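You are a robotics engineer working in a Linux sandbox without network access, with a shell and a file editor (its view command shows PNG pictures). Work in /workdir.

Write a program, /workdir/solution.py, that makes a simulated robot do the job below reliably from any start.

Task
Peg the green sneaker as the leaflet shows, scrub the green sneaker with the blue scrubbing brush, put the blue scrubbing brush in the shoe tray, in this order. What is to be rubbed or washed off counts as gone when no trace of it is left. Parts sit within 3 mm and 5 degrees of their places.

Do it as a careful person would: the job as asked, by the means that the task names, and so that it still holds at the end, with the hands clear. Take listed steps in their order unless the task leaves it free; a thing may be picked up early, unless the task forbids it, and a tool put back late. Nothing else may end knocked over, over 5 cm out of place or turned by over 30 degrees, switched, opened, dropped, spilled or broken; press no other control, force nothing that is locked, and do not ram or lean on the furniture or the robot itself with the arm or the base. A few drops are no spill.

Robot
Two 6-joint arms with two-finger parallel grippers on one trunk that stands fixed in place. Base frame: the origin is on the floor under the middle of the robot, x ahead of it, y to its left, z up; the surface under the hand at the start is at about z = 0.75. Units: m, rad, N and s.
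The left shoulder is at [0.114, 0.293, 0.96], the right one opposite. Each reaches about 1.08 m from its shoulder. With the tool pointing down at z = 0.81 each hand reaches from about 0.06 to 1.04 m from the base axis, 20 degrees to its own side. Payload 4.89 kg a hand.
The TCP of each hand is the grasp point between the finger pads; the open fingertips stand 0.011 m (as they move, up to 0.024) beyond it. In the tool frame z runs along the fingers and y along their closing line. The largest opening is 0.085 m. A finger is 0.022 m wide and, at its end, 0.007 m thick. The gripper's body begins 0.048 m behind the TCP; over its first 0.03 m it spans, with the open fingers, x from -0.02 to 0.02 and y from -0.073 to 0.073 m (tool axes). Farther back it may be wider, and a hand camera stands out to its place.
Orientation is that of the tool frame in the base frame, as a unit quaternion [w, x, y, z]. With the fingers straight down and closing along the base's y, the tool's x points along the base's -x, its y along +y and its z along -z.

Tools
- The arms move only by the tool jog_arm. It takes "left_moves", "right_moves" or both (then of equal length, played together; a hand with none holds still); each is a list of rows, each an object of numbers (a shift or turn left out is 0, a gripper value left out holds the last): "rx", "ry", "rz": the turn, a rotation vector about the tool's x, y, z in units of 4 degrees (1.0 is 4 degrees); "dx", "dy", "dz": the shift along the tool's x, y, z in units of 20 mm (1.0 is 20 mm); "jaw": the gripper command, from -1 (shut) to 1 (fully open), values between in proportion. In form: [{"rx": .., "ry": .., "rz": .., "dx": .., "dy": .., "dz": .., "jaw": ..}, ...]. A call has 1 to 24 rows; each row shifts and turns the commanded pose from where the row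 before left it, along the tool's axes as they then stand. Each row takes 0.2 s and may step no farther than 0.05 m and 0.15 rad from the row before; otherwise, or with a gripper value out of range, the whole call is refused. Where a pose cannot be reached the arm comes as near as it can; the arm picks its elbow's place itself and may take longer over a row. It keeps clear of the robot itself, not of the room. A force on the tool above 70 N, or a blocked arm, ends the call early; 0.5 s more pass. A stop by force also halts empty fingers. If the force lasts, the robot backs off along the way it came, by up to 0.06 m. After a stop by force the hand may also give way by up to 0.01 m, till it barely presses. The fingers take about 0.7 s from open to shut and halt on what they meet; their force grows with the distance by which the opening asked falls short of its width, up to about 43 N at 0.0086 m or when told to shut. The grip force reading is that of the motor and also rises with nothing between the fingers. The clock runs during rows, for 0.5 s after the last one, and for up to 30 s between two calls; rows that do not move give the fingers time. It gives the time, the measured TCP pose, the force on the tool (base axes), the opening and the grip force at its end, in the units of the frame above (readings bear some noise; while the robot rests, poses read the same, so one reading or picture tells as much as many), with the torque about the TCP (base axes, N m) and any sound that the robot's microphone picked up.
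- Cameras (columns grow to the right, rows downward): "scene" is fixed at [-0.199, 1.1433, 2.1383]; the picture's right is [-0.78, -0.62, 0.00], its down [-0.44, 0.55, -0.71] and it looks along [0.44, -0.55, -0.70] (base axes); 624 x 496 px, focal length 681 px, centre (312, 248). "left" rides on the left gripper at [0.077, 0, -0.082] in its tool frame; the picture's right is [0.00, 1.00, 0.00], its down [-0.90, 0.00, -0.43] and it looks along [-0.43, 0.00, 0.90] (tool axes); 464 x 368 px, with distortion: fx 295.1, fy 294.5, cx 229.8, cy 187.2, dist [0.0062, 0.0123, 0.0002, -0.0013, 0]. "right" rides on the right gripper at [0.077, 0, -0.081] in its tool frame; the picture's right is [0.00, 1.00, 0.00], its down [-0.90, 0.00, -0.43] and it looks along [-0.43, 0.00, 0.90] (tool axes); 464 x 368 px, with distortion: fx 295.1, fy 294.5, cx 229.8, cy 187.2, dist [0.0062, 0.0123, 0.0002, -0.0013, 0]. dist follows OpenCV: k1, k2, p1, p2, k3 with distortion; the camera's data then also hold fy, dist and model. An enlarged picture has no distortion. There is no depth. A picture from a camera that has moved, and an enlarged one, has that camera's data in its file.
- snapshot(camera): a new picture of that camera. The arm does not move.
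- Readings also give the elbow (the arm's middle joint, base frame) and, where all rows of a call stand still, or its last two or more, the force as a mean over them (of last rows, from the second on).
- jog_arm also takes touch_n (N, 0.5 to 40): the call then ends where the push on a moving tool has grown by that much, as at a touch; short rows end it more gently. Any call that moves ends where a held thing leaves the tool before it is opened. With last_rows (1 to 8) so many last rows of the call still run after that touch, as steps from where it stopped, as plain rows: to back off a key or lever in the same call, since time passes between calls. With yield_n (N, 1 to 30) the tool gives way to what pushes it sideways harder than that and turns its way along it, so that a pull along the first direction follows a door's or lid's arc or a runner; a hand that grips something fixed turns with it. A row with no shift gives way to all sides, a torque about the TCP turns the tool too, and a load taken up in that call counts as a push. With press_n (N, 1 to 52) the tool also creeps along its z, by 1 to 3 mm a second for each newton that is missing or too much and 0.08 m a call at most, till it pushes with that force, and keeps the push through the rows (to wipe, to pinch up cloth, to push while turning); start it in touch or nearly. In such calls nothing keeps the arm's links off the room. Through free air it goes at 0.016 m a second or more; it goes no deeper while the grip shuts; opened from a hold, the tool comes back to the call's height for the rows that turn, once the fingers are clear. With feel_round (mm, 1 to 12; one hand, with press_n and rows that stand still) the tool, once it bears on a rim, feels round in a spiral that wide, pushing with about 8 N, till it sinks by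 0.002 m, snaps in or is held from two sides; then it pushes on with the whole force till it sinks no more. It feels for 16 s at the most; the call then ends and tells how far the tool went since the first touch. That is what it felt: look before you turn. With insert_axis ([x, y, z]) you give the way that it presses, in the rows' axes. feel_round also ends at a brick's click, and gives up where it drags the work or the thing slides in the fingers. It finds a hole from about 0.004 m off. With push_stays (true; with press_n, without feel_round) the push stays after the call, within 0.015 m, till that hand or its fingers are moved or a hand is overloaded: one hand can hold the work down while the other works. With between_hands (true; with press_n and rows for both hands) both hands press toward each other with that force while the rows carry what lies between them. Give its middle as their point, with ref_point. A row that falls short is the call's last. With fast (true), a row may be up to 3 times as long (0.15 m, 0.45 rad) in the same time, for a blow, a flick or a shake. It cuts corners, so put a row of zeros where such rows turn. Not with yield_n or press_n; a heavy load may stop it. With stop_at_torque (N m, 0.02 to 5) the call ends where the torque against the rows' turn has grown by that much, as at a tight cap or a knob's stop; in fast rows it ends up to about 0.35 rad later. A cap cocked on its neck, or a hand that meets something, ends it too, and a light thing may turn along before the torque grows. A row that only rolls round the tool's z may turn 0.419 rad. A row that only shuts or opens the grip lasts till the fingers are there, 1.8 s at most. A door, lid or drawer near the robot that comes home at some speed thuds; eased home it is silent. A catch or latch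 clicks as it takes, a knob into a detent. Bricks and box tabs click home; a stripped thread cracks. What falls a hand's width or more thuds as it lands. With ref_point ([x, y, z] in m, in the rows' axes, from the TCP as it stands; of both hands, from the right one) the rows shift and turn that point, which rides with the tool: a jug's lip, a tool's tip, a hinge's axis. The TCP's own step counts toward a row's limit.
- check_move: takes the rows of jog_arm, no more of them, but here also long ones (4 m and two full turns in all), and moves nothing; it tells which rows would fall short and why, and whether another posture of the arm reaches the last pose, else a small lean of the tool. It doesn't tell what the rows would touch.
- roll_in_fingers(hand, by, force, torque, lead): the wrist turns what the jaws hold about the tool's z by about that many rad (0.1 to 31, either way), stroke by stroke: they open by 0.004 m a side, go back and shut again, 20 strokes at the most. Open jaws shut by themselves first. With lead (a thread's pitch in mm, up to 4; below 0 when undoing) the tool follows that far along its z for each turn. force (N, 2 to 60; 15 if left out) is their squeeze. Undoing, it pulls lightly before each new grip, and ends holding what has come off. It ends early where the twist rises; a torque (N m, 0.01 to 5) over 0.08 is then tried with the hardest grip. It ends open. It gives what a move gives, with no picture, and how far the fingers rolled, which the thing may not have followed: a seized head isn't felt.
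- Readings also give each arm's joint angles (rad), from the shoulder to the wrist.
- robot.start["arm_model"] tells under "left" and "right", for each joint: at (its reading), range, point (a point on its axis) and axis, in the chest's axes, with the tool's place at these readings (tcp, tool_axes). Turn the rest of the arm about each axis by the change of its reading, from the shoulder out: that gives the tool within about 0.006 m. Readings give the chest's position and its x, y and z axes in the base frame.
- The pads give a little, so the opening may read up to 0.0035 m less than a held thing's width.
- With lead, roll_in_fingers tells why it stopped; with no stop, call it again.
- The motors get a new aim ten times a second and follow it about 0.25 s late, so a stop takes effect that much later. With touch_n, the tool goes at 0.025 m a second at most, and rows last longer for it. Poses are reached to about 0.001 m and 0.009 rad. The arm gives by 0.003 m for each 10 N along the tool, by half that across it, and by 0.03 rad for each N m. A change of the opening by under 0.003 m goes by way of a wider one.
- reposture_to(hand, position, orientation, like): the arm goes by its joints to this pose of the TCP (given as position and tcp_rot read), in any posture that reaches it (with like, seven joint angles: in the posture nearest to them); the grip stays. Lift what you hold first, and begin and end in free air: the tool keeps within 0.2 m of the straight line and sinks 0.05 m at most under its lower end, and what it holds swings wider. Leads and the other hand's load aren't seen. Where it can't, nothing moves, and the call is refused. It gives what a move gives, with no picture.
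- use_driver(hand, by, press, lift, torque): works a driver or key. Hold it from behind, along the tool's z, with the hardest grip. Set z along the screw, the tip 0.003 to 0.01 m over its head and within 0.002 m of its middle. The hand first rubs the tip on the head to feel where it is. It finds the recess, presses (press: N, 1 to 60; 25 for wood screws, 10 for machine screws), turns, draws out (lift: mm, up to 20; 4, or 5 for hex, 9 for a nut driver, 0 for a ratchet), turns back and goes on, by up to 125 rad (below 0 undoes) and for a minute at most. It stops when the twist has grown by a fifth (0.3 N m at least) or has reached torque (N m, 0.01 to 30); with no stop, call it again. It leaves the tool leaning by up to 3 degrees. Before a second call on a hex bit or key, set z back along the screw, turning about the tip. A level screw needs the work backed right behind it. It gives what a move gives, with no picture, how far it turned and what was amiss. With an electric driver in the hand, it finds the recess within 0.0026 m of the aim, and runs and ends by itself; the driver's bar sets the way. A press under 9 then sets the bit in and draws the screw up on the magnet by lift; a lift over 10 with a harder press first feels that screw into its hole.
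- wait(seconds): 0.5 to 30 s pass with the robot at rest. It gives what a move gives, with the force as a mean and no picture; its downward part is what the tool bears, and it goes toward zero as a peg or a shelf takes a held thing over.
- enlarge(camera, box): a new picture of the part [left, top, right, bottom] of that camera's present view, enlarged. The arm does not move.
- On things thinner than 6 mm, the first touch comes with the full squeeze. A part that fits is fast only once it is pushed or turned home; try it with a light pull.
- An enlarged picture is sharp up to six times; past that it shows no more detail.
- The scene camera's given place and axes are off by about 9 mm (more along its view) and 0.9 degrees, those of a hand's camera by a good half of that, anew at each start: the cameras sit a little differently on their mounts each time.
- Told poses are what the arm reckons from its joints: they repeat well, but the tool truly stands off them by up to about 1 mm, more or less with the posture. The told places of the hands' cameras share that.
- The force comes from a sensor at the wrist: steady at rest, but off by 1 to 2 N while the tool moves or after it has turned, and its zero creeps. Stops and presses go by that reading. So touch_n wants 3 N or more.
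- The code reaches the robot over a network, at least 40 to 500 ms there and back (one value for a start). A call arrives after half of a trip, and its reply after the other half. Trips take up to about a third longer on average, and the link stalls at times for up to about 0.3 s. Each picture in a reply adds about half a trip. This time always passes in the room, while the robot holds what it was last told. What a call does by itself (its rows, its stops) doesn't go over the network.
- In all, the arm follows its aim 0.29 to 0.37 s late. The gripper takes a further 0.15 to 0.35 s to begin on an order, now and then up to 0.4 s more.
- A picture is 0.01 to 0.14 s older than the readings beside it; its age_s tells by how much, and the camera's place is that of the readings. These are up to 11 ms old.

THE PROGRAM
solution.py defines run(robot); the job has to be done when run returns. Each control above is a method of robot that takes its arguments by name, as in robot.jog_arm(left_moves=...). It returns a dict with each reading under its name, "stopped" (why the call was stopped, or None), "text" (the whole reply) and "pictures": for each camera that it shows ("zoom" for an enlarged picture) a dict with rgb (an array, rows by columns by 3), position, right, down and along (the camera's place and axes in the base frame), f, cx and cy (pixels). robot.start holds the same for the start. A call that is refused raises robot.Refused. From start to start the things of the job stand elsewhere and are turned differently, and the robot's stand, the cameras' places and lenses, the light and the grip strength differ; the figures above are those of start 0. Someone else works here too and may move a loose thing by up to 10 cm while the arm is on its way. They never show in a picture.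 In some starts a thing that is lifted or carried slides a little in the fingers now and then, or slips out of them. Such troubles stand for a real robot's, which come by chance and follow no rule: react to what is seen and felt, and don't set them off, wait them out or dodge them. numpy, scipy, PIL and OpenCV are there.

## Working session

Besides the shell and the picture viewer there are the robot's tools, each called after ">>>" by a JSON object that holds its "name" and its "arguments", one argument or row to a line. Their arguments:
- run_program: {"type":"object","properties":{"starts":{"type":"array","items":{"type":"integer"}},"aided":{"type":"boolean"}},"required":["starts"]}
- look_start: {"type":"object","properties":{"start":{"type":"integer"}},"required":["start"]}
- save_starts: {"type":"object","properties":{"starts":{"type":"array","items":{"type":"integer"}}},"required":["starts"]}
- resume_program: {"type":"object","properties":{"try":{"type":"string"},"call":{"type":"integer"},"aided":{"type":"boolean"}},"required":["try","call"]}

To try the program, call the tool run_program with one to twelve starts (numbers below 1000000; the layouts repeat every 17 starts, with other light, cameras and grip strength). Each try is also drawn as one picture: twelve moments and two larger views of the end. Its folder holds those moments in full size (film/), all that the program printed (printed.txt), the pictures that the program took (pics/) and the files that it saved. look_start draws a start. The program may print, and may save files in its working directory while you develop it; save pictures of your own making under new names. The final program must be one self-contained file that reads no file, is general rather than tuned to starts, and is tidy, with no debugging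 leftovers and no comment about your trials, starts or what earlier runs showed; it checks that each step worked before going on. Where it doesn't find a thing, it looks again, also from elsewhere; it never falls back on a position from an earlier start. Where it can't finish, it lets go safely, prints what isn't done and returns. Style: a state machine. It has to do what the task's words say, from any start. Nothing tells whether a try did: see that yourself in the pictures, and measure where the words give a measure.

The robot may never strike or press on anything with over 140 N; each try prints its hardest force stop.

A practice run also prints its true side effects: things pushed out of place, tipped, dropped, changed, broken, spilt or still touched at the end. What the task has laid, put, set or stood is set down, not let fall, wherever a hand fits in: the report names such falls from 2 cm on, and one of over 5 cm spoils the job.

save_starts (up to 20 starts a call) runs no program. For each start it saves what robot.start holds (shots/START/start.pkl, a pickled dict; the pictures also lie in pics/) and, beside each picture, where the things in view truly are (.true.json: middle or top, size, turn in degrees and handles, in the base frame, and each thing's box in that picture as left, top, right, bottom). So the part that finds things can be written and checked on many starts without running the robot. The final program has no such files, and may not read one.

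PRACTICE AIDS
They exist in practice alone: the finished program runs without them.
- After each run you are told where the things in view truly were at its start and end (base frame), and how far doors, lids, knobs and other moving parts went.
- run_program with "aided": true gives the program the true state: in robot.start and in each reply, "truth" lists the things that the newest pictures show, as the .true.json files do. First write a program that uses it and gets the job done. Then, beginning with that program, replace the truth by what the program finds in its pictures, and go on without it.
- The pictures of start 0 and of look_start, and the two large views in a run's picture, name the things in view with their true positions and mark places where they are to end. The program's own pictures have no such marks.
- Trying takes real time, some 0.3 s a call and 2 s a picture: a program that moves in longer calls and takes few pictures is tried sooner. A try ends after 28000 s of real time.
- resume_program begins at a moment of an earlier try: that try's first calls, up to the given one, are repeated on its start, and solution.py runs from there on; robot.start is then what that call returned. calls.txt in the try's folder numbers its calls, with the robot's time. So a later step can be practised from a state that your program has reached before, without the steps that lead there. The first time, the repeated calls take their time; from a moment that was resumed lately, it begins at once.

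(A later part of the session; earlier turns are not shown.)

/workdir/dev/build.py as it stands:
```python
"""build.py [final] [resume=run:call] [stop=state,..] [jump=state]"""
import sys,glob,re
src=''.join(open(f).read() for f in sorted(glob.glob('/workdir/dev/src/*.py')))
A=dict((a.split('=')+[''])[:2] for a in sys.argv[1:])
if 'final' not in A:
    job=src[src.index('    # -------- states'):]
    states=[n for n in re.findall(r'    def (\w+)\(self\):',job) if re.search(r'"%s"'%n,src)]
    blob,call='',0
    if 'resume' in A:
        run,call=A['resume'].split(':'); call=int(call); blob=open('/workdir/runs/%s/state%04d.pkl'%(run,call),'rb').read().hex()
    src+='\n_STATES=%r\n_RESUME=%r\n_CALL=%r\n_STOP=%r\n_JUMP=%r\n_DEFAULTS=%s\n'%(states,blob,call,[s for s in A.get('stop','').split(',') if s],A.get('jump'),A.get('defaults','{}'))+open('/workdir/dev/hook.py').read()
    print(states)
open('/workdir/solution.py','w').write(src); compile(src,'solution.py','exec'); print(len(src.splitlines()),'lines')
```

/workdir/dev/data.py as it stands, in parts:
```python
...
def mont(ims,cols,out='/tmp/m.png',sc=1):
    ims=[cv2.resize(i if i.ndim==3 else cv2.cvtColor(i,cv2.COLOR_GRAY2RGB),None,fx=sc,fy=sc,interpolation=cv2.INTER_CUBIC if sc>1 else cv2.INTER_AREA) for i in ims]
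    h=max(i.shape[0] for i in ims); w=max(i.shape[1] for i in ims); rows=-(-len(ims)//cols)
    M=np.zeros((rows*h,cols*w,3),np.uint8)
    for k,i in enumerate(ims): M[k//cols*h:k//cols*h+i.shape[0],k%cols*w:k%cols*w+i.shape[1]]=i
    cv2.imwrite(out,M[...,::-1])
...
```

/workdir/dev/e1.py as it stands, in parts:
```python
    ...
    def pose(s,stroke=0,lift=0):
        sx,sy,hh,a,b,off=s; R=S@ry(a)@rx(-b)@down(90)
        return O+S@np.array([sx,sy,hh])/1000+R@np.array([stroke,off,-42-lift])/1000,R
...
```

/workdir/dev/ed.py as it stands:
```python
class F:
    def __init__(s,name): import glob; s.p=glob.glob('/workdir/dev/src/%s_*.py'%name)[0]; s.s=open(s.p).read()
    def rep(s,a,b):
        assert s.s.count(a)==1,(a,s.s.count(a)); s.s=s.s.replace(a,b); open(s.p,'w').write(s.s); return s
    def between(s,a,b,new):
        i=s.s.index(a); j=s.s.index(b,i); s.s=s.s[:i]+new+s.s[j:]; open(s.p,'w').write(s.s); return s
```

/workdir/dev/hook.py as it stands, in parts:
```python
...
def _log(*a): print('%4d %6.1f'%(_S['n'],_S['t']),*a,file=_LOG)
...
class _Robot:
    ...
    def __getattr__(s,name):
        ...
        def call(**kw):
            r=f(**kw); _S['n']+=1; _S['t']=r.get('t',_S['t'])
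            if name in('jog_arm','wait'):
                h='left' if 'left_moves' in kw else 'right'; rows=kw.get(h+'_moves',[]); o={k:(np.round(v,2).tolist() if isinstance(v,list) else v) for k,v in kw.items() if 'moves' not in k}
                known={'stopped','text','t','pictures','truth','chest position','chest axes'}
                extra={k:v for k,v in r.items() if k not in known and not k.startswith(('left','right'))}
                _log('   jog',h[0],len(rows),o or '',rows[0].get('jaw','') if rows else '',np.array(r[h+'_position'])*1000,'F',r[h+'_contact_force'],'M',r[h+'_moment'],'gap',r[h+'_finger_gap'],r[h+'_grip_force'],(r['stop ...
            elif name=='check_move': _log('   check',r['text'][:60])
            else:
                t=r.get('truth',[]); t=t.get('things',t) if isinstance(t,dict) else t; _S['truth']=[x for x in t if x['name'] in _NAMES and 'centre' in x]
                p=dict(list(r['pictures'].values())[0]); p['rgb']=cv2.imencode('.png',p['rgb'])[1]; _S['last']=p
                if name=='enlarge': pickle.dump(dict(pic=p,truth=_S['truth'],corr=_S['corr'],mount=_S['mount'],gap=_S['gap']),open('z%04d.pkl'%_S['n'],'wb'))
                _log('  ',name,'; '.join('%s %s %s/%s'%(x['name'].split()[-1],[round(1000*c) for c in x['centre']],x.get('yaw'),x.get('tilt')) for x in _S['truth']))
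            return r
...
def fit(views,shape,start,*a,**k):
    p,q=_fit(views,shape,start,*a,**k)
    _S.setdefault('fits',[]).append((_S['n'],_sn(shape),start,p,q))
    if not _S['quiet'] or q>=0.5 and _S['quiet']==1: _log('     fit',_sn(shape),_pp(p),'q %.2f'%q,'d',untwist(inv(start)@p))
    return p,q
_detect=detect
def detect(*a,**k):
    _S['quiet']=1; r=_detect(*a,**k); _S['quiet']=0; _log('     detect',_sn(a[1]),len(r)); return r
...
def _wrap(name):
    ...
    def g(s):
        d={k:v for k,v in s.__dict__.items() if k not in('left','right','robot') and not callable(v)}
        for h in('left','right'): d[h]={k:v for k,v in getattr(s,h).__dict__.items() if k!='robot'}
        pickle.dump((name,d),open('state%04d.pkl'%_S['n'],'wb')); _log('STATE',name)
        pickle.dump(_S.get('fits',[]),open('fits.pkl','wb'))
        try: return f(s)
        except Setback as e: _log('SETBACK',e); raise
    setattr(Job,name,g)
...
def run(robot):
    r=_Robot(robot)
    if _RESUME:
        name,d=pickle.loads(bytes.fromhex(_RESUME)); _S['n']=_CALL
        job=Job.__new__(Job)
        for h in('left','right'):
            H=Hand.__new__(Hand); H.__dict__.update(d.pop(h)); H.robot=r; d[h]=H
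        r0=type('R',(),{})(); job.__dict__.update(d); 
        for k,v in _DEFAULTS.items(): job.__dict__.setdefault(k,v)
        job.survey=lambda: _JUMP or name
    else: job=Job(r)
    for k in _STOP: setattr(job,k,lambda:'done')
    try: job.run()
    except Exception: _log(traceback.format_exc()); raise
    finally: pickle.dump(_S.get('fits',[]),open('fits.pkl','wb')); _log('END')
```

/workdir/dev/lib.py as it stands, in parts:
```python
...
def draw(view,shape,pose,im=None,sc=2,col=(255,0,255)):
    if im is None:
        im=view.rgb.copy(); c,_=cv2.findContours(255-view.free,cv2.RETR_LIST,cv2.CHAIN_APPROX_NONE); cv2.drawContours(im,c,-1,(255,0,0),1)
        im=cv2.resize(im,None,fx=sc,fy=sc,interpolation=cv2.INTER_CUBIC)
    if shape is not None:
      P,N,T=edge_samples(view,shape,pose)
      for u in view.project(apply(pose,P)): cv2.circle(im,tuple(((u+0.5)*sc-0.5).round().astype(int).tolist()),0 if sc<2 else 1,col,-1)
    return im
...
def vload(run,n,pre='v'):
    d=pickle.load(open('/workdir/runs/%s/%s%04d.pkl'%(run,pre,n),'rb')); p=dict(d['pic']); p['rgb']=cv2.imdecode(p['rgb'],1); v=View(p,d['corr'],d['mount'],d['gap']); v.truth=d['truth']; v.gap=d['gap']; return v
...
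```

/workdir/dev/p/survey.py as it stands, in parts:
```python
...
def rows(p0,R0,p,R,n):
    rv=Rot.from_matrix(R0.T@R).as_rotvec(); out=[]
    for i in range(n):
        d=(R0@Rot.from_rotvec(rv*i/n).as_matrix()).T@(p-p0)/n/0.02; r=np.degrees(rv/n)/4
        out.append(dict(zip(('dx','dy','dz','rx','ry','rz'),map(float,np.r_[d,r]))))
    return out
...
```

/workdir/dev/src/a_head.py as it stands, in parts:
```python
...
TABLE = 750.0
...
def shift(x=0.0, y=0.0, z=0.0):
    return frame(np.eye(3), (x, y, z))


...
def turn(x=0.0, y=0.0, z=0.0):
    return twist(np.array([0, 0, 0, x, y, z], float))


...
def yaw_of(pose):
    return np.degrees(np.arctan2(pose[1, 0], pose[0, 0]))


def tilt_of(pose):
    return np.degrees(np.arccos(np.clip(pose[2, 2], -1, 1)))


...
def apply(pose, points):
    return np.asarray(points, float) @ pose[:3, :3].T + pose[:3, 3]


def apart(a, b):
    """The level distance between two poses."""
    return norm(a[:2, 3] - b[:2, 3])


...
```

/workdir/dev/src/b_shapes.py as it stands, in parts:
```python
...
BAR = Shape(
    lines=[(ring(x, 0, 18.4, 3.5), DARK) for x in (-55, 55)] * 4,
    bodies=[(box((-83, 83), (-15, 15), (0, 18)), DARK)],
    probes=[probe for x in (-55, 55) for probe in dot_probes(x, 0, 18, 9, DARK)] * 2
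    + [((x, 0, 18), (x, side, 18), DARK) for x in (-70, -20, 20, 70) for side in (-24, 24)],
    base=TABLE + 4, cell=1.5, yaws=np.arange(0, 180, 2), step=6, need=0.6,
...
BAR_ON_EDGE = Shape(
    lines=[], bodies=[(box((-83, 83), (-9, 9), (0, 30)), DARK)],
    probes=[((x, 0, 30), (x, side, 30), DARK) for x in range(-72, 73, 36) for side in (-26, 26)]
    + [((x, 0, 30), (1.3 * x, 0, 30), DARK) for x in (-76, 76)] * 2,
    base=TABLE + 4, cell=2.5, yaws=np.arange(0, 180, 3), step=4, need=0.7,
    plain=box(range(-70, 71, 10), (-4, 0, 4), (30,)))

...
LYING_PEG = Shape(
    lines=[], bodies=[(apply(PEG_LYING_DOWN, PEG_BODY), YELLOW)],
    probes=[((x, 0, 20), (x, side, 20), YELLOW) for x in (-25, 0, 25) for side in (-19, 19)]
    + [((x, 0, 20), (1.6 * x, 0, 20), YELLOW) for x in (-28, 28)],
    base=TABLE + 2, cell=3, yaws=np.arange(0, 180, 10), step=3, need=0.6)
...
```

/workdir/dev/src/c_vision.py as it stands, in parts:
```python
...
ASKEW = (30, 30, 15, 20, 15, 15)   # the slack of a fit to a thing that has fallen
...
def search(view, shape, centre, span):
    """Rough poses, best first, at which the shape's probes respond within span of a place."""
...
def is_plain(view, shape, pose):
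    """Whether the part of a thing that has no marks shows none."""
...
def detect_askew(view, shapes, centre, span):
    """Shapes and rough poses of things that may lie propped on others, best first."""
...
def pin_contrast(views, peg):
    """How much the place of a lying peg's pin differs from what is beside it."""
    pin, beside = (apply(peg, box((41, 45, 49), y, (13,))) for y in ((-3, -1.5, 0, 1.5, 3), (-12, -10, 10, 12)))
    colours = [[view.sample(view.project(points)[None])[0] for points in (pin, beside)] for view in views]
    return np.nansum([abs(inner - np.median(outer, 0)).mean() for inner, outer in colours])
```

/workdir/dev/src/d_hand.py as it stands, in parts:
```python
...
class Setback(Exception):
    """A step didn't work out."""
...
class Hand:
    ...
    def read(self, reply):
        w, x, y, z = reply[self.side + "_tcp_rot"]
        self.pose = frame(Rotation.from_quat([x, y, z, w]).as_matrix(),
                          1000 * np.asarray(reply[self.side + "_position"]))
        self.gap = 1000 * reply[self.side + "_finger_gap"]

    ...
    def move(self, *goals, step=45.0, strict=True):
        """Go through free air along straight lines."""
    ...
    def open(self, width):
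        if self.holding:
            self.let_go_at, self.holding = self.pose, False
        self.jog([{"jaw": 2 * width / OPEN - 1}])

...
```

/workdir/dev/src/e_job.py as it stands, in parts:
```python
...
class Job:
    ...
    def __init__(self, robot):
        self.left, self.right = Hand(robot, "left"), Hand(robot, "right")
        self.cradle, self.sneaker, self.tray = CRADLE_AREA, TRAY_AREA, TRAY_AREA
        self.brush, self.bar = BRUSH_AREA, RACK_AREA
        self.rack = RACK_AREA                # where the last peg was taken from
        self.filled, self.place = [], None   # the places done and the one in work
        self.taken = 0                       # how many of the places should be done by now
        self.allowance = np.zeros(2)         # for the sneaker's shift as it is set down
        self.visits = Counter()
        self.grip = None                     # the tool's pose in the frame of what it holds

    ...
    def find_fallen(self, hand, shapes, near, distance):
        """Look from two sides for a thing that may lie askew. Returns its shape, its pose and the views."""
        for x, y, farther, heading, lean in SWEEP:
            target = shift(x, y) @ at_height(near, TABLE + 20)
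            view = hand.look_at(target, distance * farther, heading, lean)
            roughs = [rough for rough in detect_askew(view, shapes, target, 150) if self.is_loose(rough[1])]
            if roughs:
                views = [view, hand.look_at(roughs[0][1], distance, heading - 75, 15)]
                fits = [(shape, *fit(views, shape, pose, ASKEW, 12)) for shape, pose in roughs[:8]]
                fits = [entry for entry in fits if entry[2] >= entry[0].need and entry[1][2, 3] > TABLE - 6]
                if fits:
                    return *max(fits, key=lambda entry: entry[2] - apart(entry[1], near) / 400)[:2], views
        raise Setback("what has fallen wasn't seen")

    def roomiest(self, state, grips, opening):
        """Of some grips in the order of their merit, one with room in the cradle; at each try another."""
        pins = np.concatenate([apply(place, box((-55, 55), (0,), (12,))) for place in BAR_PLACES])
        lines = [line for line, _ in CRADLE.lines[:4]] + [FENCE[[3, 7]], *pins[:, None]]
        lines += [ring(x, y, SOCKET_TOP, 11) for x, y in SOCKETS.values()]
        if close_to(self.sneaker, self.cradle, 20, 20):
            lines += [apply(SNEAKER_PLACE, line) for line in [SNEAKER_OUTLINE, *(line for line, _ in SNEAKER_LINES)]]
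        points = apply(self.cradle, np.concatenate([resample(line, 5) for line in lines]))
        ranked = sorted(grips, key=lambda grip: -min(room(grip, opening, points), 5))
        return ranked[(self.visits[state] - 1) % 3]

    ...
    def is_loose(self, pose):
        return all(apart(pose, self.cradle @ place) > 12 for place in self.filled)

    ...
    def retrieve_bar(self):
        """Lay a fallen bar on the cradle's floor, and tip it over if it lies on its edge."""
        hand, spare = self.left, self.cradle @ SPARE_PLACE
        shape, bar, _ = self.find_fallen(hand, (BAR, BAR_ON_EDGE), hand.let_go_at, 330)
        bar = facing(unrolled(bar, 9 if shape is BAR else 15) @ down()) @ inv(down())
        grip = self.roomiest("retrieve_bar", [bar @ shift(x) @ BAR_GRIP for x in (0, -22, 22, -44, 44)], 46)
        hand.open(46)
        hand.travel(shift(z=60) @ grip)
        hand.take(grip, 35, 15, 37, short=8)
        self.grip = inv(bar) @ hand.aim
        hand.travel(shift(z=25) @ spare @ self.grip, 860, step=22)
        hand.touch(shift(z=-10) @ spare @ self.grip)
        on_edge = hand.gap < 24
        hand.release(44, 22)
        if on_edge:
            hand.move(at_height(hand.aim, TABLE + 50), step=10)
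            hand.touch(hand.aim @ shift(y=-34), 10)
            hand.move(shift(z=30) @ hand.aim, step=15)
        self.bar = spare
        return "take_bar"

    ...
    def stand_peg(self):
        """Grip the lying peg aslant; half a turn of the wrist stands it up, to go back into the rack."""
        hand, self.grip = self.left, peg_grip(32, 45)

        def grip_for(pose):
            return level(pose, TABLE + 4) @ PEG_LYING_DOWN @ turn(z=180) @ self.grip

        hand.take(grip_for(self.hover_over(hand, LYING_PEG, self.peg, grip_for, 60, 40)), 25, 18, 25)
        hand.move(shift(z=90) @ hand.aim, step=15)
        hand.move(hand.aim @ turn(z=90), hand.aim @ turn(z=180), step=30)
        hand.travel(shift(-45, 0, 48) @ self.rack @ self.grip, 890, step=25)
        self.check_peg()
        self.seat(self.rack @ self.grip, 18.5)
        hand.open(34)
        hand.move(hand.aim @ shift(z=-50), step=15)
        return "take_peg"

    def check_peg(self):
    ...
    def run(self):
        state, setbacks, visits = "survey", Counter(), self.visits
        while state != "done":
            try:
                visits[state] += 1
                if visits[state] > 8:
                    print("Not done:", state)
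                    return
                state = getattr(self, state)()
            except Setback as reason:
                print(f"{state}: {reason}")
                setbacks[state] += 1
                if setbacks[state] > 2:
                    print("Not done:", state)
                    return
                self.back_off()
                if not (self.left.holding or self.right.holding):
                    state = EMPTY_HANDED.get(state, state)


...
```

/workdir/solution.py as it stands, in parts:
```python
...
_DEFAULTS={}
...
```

```bash
cd /workdir/dev && cat > /tmp/e.py <<'E'
exec(open('/workdir/dev/ed.py').read())
e=F('e')
e.rep("ranked[(self.visits[state] - 1) % 3]","ranked[self.setbacks[state] % 3]")
e.rep("self.visits = Counter()","self.visits, self.setbacks = Counter(), Counter()")
e.rep('''state, setbacks, visits = "survey", Counter(), self.visits''','''state, setbacks, visits = "survey", self.setbacks, self.visits''')
e.rep('''        self.bar = spare
''','''        self.bar, self.taken = spare, len(self.filled)
''')
e.rep('''        hand.move(hand.aim @ shift(z=-50), step=15)
''','''        hand.move(hand.aim @ shift(z=-50), step=15)
        self.taken = len(self.filled)
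''')
e.between("                fits = [(shape, *fit(views","        raise Setback(\"what has fallen",'''                fits = [(shape, *fit(views, shape, pose, ASKEW, 12)) for shape, pose in roughs[:8]]
                fits = [(share - apart(pose, near) / 400, shape, pose) for shape, pose, share in fits
                        if share >= shape.need and pose[2, 3] > TABLE - 6 and abs(pose[2, 0]) < 0.75]
                if fits:
                    return *max(fits, key=lambda entry: entry[0])[1:], views
''')
s=open('hook.py').read()
s=s.replace('''            r=f(**kw); _S['n']+=1''','''            key=next((k for k in kw if k.endswith('_moves')),None)
            if name=='jog_arm' and _S.get('drop') is not None and len(kw)==1 and getattr(_S['job'],key[:-6]).holding and 'dx' in kw[key][0]:
                if _S['drop']<len(kw[key]):
                    H=getattr(_S['job'],key[:-6]); k=_S['drop']; _S['drop']=None; rows=[dict(x) for x in kw[key][:k+4]]; rows[k]['jaw']=min(1,2*(H.gap+16)/85-1)
                    _log('FORCED DROP'); call(**{key:rows}); return call(**{key:[{'jaw':-1.0}]})
                _S['drop']-=len(kw[key])
            r=f(**kw); _S['n']+=1''')
s=s.replace('''        try: return f(s)
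''','''        _S['job']=s; _S['drop']=None
        for st,vis,lo,hi in _DROPS:
            if st==name and s.visits[name]==vis: _S['drop']=int(_S['rng'].integers(lo,hi))
        try: return f(s)
''')
s=s.replace('''    r=_Robot(robot)
''','''    r=_Robot(robot); _S['rng']=np.random.default_rng(int(robot.start['pictures']['left']['rgb'].sum())+_SEED if robot.start.get('pictures') else _SEED)
''')
s=s.replace("_detect=detect\n","_da=detect_askew\ndef detect_askew(*a,**k):\n    _S['quiet']=2; t=time.process_time(); r=_da(*a,**k); _S['quiet']=0; _log('     askew',len(r),'%.1fs'%(time.process_time()-t)); return r\n_detect=detect\n")
s=s.replace("        for k,v in _DEFAULTS.items()","        job.visits[name]-=1\n        for k,v in _DEFAULTS.items()")
open('hook.py','w').write(s)
s=open('build.py').read()
s=s.replace("+open('/workdir/dev/hook.py').read()","+'_DROPS=%r\\n_SEED=%s\\n'%([(x.split(':')[0],*map(int,x.split(':')[1:])) for x in A.get('drops','').split(',') if x],A.get('seed',0))+open('/workdir/dev/hook.py').read()")
open('build.py','w').write(s)
E
python /tmp/e.py && python build.py && ./py <<'E'
from data import *
for run,n in (('023_start45',34),('023_start45',36),('023_start45',67),('022_start43',68),('022_start45',34)):
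    v=vload(run,n); t=[x for x in v.truth if x['name']=='rest bar']; print(run,n,[(np.round(np.array(x['centre'])*1000),x['yaw'],x.get('tilt')) for x in t])
    c=shift(*(np.array(min(t,key=lambda x:x['centre'][0] if n!=68 else -x['centre'][1])['centre'])*1000+(20,20,0)))
    t0=time.time(); R=detect_askew(v,(BAR,BAR_ON_EDGE),c,150); print('  %.1fs'%(time.time()-t0))
    for s,p in R[:6]: print('  ',s is BAR,apply(p,(0,0,9 if s is BAR else 15)),round(yaw_of(p)),round(tilt_of(p)),round(fit([v],s,p,ASKEW,4,0.8)[1],2))
v=vload('022_start53',179); print([x['centre'] for x in v.truth if 'peg' in x['name']])
for s,p in detect_askew(v,(LYING_PEG,),shift(590,-200,760),150): print(apply(p,(0,0,11)),round(yaw_of(p)),round(tilt_of(p)),round(fit([v],s,p,ASKEW,4,0.8)[1],2),pin_contrast([v],p),pin_contrast([v],p@turn(z=180)))
E
```

```text
['survey', 'check_bars', 'take_bar', 'set_bar', 'retrieve_bar', 'check_sneaker', 'take_sneaker', 'lay_sneaker', 'check_pegs', 'take_peg', 'set_peg', 'retrieve_peg', 'stand_peg', 'take_brush', 'hand_over', 'scrub', 'inspect', 'stow']
1220 lines
023_start45 34 [(array([712., 122., 778.]), 33.0, 19), (array([823., 170., 763.]), -3.0, 0)]
  1.3s
   False [611.2  257.59 799.81] 3 18 0.75
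   True [717.73 126.99 766.46] 122 20 0.6
   True [710.01 119.69 782.62] 114 17 0.56
   True [708.95 118.83 785.63] 114 18 0.56
023_start45 36 [(array([712., 122., 778.]), 33.0, 19), (array([823., 170., 763.]), -3.0, 0)]
  1.1s
   True [823.47 170.03 761.46] 87 2 0.86
   False [817.75 174.81 776.17] 85 12 0.65
   True [744.76  16.34 765.  ] 94 10 0.46
   True [745.01  14.56 766.67] 95 29 0.47
023_start45 67 [(array([725., 137., 777.]), 88.0, 10), (array([588.,  23., 763.]), 90.0, 0)]
  1.0s
   True [725.26 136.8  768.81] -1 9 0.57
   True [725.14 138.11 774.88] -2 11 0.56
   True [725.21 139.03 782.2 ] -3 14 0.53
022_start43 68 [(array([551., 116., 763.]), -90.0, 0), (array([553., 287., 769.]), -58.0, 90)]
  1.3s
   False [659.83 247.63 816.63] 77 30 0.75
   False [588.93 343.6  817.06] 2 19 0.69
022_start45 34 [(array([616.,  46., 772.]), 82.0, 43), (array([823., 170., 763.]), -3.0, 0)]
  1.4s
   True [616.24  47.09 768.64] 172 42 0.98
   True [616.14  47.15 769.16] 172 42 0.98
   False [615.95  47.55 770.04] 172 39 0.93
   False [615.75  47.78 784.95] 172 38 0.91
   False [615.45  49.67 804.38] 172 25 0.88
   False [595.65  51.25 795.22] 172 35 0.75
[[0.588, -0.232, 0.778], [0.697, -0.031, 0.801], [0.634, 0.138, 0.8]]
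[ 589.49 -227.91  774.47] 85 11 0.66 0.053391434 0.0
[ 587.67 -222.46  782.07] 86 6 0.68 0.07038336 0.0
[ 585.75 -216.72  790.11] 86 8 0.68 0.04900285 0.0
[ 584.69 -213.84  794.  ] 86 9 0.69 0.057226386 0.0
[ 584.86 -210.36  795.12] 84 4 0.66 0.028078537 0.0
```

```bash
cd /workdir/dev && sed -i 's/plain=box(range(-70, 71, 10), (-4, 0, 4), (30,))/plain=box(range(-66, 67, 6), (0,), (30,))/' src/b_shapes.py && python build.py >/dev/null && ./py <<'E'
v=vload('022_start43',68); c=shift(550,267,760)
im=draw(v,None,None)
for lift in (0,10):
  for r in itertools.islice(search(v,BAR_ON_EDGE._replace(base=754+lift),c,150),4):
    p,q=fit([v],BAR_ON_EDGE,r,ASKEW,8.5,0.8); print(r[:3,3],yaw_of(r),p[:3,3],round(yaw_of(p)),round(tilt_of(p)),round(q,2),is_plain(v,BAR_ON_EDGE,p)); draw(v,BAR_ON_EDGE,p,im)
mont([im],1)
E
```

```text
[550. 277. 754.] 0.0 [552.89 288.12 752.43] -1 1 0.97 True
[547.5 119.5 754. ] 3.0000000000000004 [545.82 123.61 757.43] 1 27 0.9 True
[610. 372. 754.] 12.0 [605.35 377.49 753.54] 21 28 0.55 True
[577.5 372.  754. ] 12.0 [582.25 381.36 754.84] 6 10 0.8 True
[550.  274.5 764. ] 0.0 [552.86 288.03 752.69] -1 1 0.97 True
[540. 122. 764.] 0.0 [541.05 122.82 763.98] 1 3 0.51 True
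[605.  364.5 764. ] 12.0 [613.99 361.99 766.95] 3 5 0.32 False
[580.  364.5 764. ] 12.0 [577.66 369.12 764.77] 10 9 0.26 True
```

View /tmp/m.png

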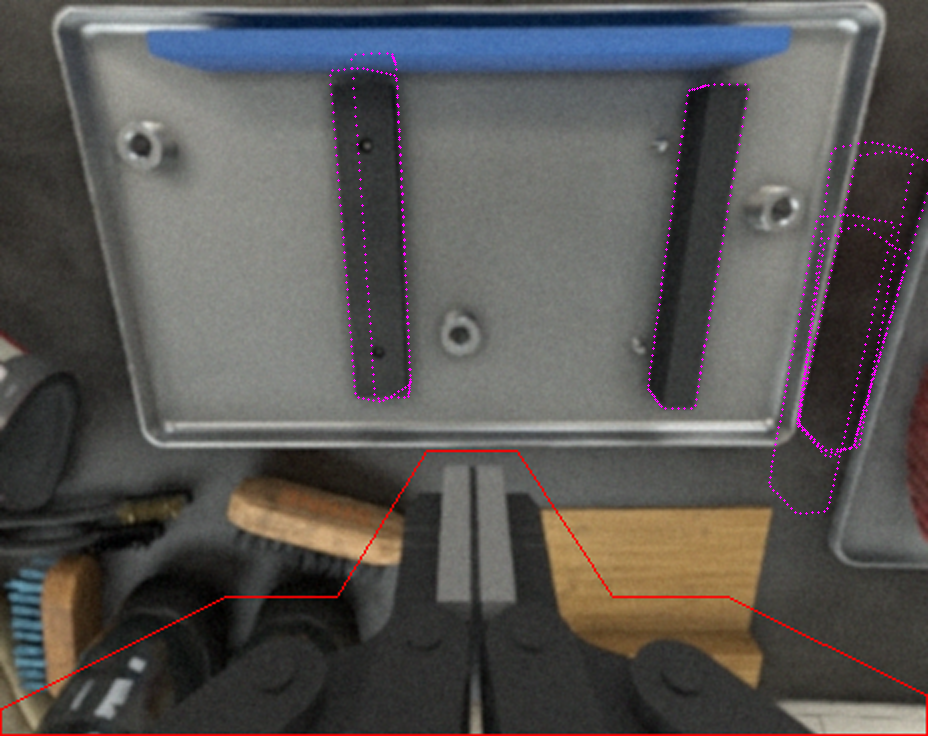

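```bash
cd /workdir/dev && cat > /tmp/e.py <<'E'
exec(open('/workdir/dev/ed.py').read())
e=F('e')
e.rep("if share >= shape.need and pose[2, 3] > TABLE - 6 and abs(pose[2, 0]) < 0.75]","if share >= shape.need and self.is_loose(pose) and pose[2, 3] > TABLE - 6\n                        and abs(pose[2, 0]) < 0.75]")
F('b').rep("step=4, need=0.7,","step=4, need=0.75,")
E
python /tmp/e.py && python build.py
```

```text
['survey', 'check_bars', 'take_bar', 'set_bar', 'retrieve_bar', 'check_sneaker', 'take_sneaker', 'lay_sneaker', 'check_pegs', 'take_peg', 'set_peg', 'retrieve_peg', 'stand_peg', 'take_brush', 'hand_over', 'scrub', 'inspect', 'stow']
1221 lines
```

>>> {"name": "run_program", "arguments": {
  "starts": [28,36,43,45],
  "aided": true
}}

```text
start 28: the program ran to its end; ended at 530 s after 315 calls; force stops 0; side effects: scrub brush is still touched; picture: runs/024_start28/film.png
truly, at the start (base frame, m): scrubbing cradle middle [0.588, 0.075, 0.779], turned -90.0 degrees; rest bar middle [0.769, 0.173, 0.763], turned -3.0 degrees; rest bar middle [0.823, 0.17, 0.763], turned -3.0 degrees; holding peg middle [0.878, 0.231, 0.802], turned -93.0 degrees; holding peg middle [0.875, 0.167, 0.802], turned -93.0 degrees; holding peg middle [0.871, 0.102, 0.802], turned -93.0 degrees; green sneaker middle [0.652, 0.401, 0.804], turned 180.0 degrees; blue scrubbing brush middle [0.594, -0.424, 0.765], turned -86.0 degrees; shoe tray top [0.651, 0.402, 0.754], turned 90.0 degrees; new stud middle [0.632, 0.573, 0.776], turned -90.0 degrees; new stud middle [0.578, 0.573, 0.776], turned -90.0 degrees; shoe tray middle [0.651, 0.402, 0.756], turned 90.0 degrees; new stud middle [0.632, 0.627, 0.776], turned -90.0 degrees; new stud middle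 [0.578, 0.627, 0.776], turned -90.0 degrees; stud block middle [0.605, 0.6, 0.759], turned -90.0 degrees
truly, at the end (base frame, m): scrubbing cradle middle [0.588, 0.075, 0.779], turned -90.0 degrees; rest bar middle [0.587, 0.024, 0.763], turned 90.0 degrees; rest bar middle [0.588, 0.174, 0.763], turned 90.0 degrees; holding peg middle [0.533, -0.089, 0.8], turned 1.0 degrees; holding peg middle [0.633, 0.07, 0.801], turned 47.0 degrees; holding peg middle [0.565, 0.238, 0.8], turned -169.0 degrees; green sneaker middle [0.585, 0.073, 0.822], turned -90.0 degrees; blue scrubbing brush middle [0.475, 0.421, 1.051], turned 179.0 degrees; shoe tray top [0.652, 0.4, 0.754], turned 90.0 degrees; soap pump middle [0.699, -0.548, 0.912], slid to -0.0 (shut 0.0, open 0.01); pump top middle [0.698, -0.544, 0.823], turned -90.0 degrees; new stud middle [0.578, 0.573, 0.776], turned -90.0 degrees; shoe tray middle [0.652, 0.4, 0.756], turned 90.0 degrees; new stud middle [0.632, 0.573, 0.776], turned -90.0 degrees; right red sneaker middle [0.735, -0.297, 0.801], turned -41.0 degrees; soap pump bottle middle [0.698, -0.544, 0.813], turned -90.0 degrees
truly, parts that move: soap pump slides from 0 (shut) to 10 (open) mm: -0 at the start, -0 to -0 on the way, -0 at the end; white cleaner spray button slides from 0 (shut) to 4 (open) mm: -0 at the start, -0 to -0 on the way, -0 at the end
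stow: what was looked for wasn't seen
stow: what was looked for wasn't seen
stow: what was looked for wasn't seen
Not done: stow

start 36: the program ran to its end; ended at 231 s after 155 calls; force stops 0; side effects: cradle peg1 is still touched; picture: runs/024_start36/film.png
truly, at the start (base frame, m): scrubbing cradle middle [0.656, -0.026, 0.779], turned -92.0 degrees; rest bar middle [0.831, 0.07, 0.763], turned 0.0 degrees; rest bar middle [0.885, 0.07, 0.763], turned 0.0 degrees; holding peg middle [0.937, 0.135, 0.802], turned -90.0 degrees; holding peg middle [0.937, 0.07, 0.802], turned -90.0 degrees; holding peg middle [0.937, 0.005, 0.802], turned -90.0 degrees; green sneaker middle [0.71, 0.296, 0.804], turned 0.0 degrees; blue scrubbing brush middle [0.609, -0.554, 0.765], turned -101.0 degrees; new stud middle [0.628, 0.473, 0.776], turned -90.0 degrees
truly, at the end (base frame, m): scrubbing cradle middle [0.656, -0.026, 0.779], turned -92.0 degrees; rest bar middle [0.654, -0.077, 0.763], turned 88.0 degrees; holding peg middle [0.937, 0.135, 0.802], turned -90.0 degrees; holding peg middle [0.801, -0.054, 0.846], turned 28.0 degrees; green sneaker middle [0.653, -0.026, 0.822], turned -92.0 degrees; blue scrubbing brush middle [0.609, -0.554, 0.765], turned -101.0 degrees; black-bristled shoe brush middle [0.831, -0.13, 0.768], turned -108.0 degrees; peg board middle [0.886, 0.07, 0.763], turned -90.0 degrees; left black boot middle [1.026, -0.147, 0.835], turned 1.0 degrees; brass wire brush middle [0.822, -0.301, 0.76], turned -83.0 degrees; black detail brush middle [0.845, -0.324, 0.76], turned -85.0 degrees; right black boot middle [1.019, -0.253, 0.835], turned -6.0 degrees; blue-bristled block brush middle [0.908, -0.317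, 0.767], turned 170.0 degrees; boot lace end middle [0.998, -0.291, 0.818]; cradle leaflet middle [1.073, 0.194, 0.883], turned -89.0 degrees; right red sneaker middle [0.785, -0.396, 0.801], turned -41.0 degrees
truly, parts that move: soap pump slides from 0 (shut) to 10 (open) mm: -0 at the start, -0 to -0 on the way, -0 at the end
set_peg: the left hand can't get where it has to
set_peg: the left hand can't get where it has to
set_peg: the left hand can't get where it has to
Not done: set_peg

start 43: the program ran to its end; ended at 617 s after 328 calls; force stops 0; side effects: scrub brush is still touched; picture: runs/024_start43/film.png
truly, at the start (base frame, m): scrubbing cradle middle [0.551, 0.167, 0.779], turned -90.0 degrees; rest bar middle [0.727, 0.246, 0.763], turned -176.0 degrees; rest bar middle [0.795, 0.27, 0.763], turned 1.0 degrees; holding peg middle [0.847, 0.336, 0.802], turned -89.0 degrees; holding peg middle [0.847, 0.271, 0.802], turned -89.0 degrees; holding peg middle [0.848, 0.206, 0.802], turned -89.0 degrees; green sneaker middle [0.593, 0.52, 0.804], turned -1.0 degrees; blue scrubbing brush middle [0.539, -0.353, 0.765], turned -111.0 degrees; soap pump middle [0.649, -0.448, 0.912], slid to -0.0 (shut 0.0, open 0.01); pump top middle [0.648, -0.444, 0.823], turned -90.0 degrees; red water dipper middle [0.564, -0.599, 0.812], turned -113.0 degrees; soap pump bottle middle [0.648, -0.444, 0.813], turned -90.0 degrees; white spray cap middle [0.739, -0.482, 0.867], turned -102.0 degrees; white cleaner spray button middle [0.742, -0.439, 0.856], slid to -0.0 (shut 0.0, open 0.004); clear spray cap middle [0.742, -0.439, 0.848], turned -90.0 degrees; waterproofing spray can middle [0.739, -0.482, 0.805], turned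 -102.0 degrees
truly, at the end (base frame, m): scrubbing cradle middle [0.551, 0.167, 0.779], turned -90.0 degrees; rest bar middle [0.551, 0.116, 0.763], turned -90.0 degrees; rest bar middle [0.55, 0.267, 0.763], turned 91.0 degrees; holding peg middle [0.595, 0.163, 0.801], turned 37.0 degrees; holding peg middle [0.496, 0.003, 0.8], turned 2.0 degrees; holding peg middle [0.528, 0.33, 0.8], turned -170.0 degrees; green sneaker middle [0.545, 0.166, 0.822], turned -91.0 degrees; blue scrubbing brush middle [0.502, 0.423, 1.016], turned 177.0 degrees; shoe tray top [0.582, 0.491, 0.754], turned -95.0 degrees; soap pump middle [0.649, -0.448, 0.912], slid to -0.0 (shut 0.0, open 0.01); pump top middle [0.648, -0.444, 0.823], turned -90.0 degrees; soap pump bottle middle [0.648, -0.444, 0.813], turned -90.0 degrees; red water dipper middle [0.564, -0.599, 0.812], turned -113.0 degrees; white spray cap middle [0.739, -0.482, 0.867], turned -102.0 degrees; white cleaner spray button middle [0.742, -0.439, 0.856], slid to -0.0 (shut 0.0, open 0.004); shoe tray middle [0.582, 0.491, 0.756], turned -95.0 degrees
truly, parts that move: soap pump slides from 0 (shut) to 10 (open) mm: -0 at the start, -0 to -0 on the way, -0 at the end; white cleaner spray button slides from 0 (shut) to 4 (open) mm: -0 at the start, -0 to -0 on the way, -0 at the end
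stow: what was looked for wasn't seen
stow: what was looked for wasn't seen
stow: what was looked for wasn't seen
Not done: stow

start 45: the program ran to its end; ended at 586 s after 311 calls; force stops 0; side effects: none; picture: runs/024_start45/film.png
truly, at the start (base frame, m): scrubbing cradle middle [0.588, 0.075, 0.779], turned -90.0 degrees; rest bar middle [0.769, 0.173, 0.763], turned -3.0 degrees; rest bar middle [0.823, 0.17, 0.763], turned -3.0 degrees; holding peg middle [0.878, 0.231, 0.802], turned -93.0 degrees; holding peg middle [0.875, 0.167, 0.802], turned -93.0 degrees; holding peg middle [0.871, 0.102, 0.802], turned -93.0 degrees; green sneaker middle [0.652, 0.401, 0.804], turned 180.0 degrees; blue scrubbing brush middle [0.594, -0.424, 0.765], turned -86.0 degrees; new stud middle [0.578, 0.573, 0.776], turned -90.0 degrees; shoe tray middle [0.651, 0.402, 0.756], turned 90.0 degrees; new stud middle [0.632, 0.573, 0.776], turned -90.0 degrees; new stud middle [0.578, 0.627, 0.776], turned -90.0 degrees; stud block middle [0.605, 0.6, 0.759], turned -90.0 degrees; new stud middle [0.632, 0.627, 0.776], turned -90.0 degrees
truly, at the end (base frame, m): scrubbing cradle middle [0.588, 0.075, 0.779], turned -90.0 degrees; rest bar middle [0.588, 0.024, 0.763], turned 90.0 degrees; rest bar middle [0.587, 0.175, 0.763], turned 90.0 degrees; holding peg middle [0.533, -0.089, 0.8], turned 2.0 degrees; holding peg middle [0.633, 0.071, 0.801], turned 47.0 degrees; holding peg middle [0.566, 0.238, 0.8], turned -169.0 degrees; green sneaker middle [0.584, 0.076, 0.822], turned -91.0 degrees; blue scrubbing brush middle [0.635, 0.401, 0.767], turned 179.0 degrees; shoe tray top [0.652, 0.401, 0.754], turned 90.0 degrees; soap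 pump middle [0.699, -0.548, 0.912], slid to -0.0 (shut 0.0, open 0.01); pump top middle [0.698, -0.544, 0.823], turned -90.0 degrees; shoe tray middle [0.652, 0.401, 0.756], turned 90.0 degrees; new stud middle [0.578, 0.573, 0.776], turned -90.0 degrees; right red sneaker middle [0.735, -0.297, 0.801], turned -41.0 degrees; soap pump bottle middle [0.698, -0.544, 0.813], turned -90.0 degrees; new stud middle [0.632, 0.573, 0.776], turned -90.0 degrees
truly, parts that move: soap pump slides from 0 (shut) to 10 (open) mm: -0 at the start, -0 to -0 on the way, -0 at the end; white cleaner spray button slides from 0 (shut) to 4 (open) mm: -0 at the start, -0 to -0 on the way, -0 at the end
set_bar: the left hand lost what it held
```

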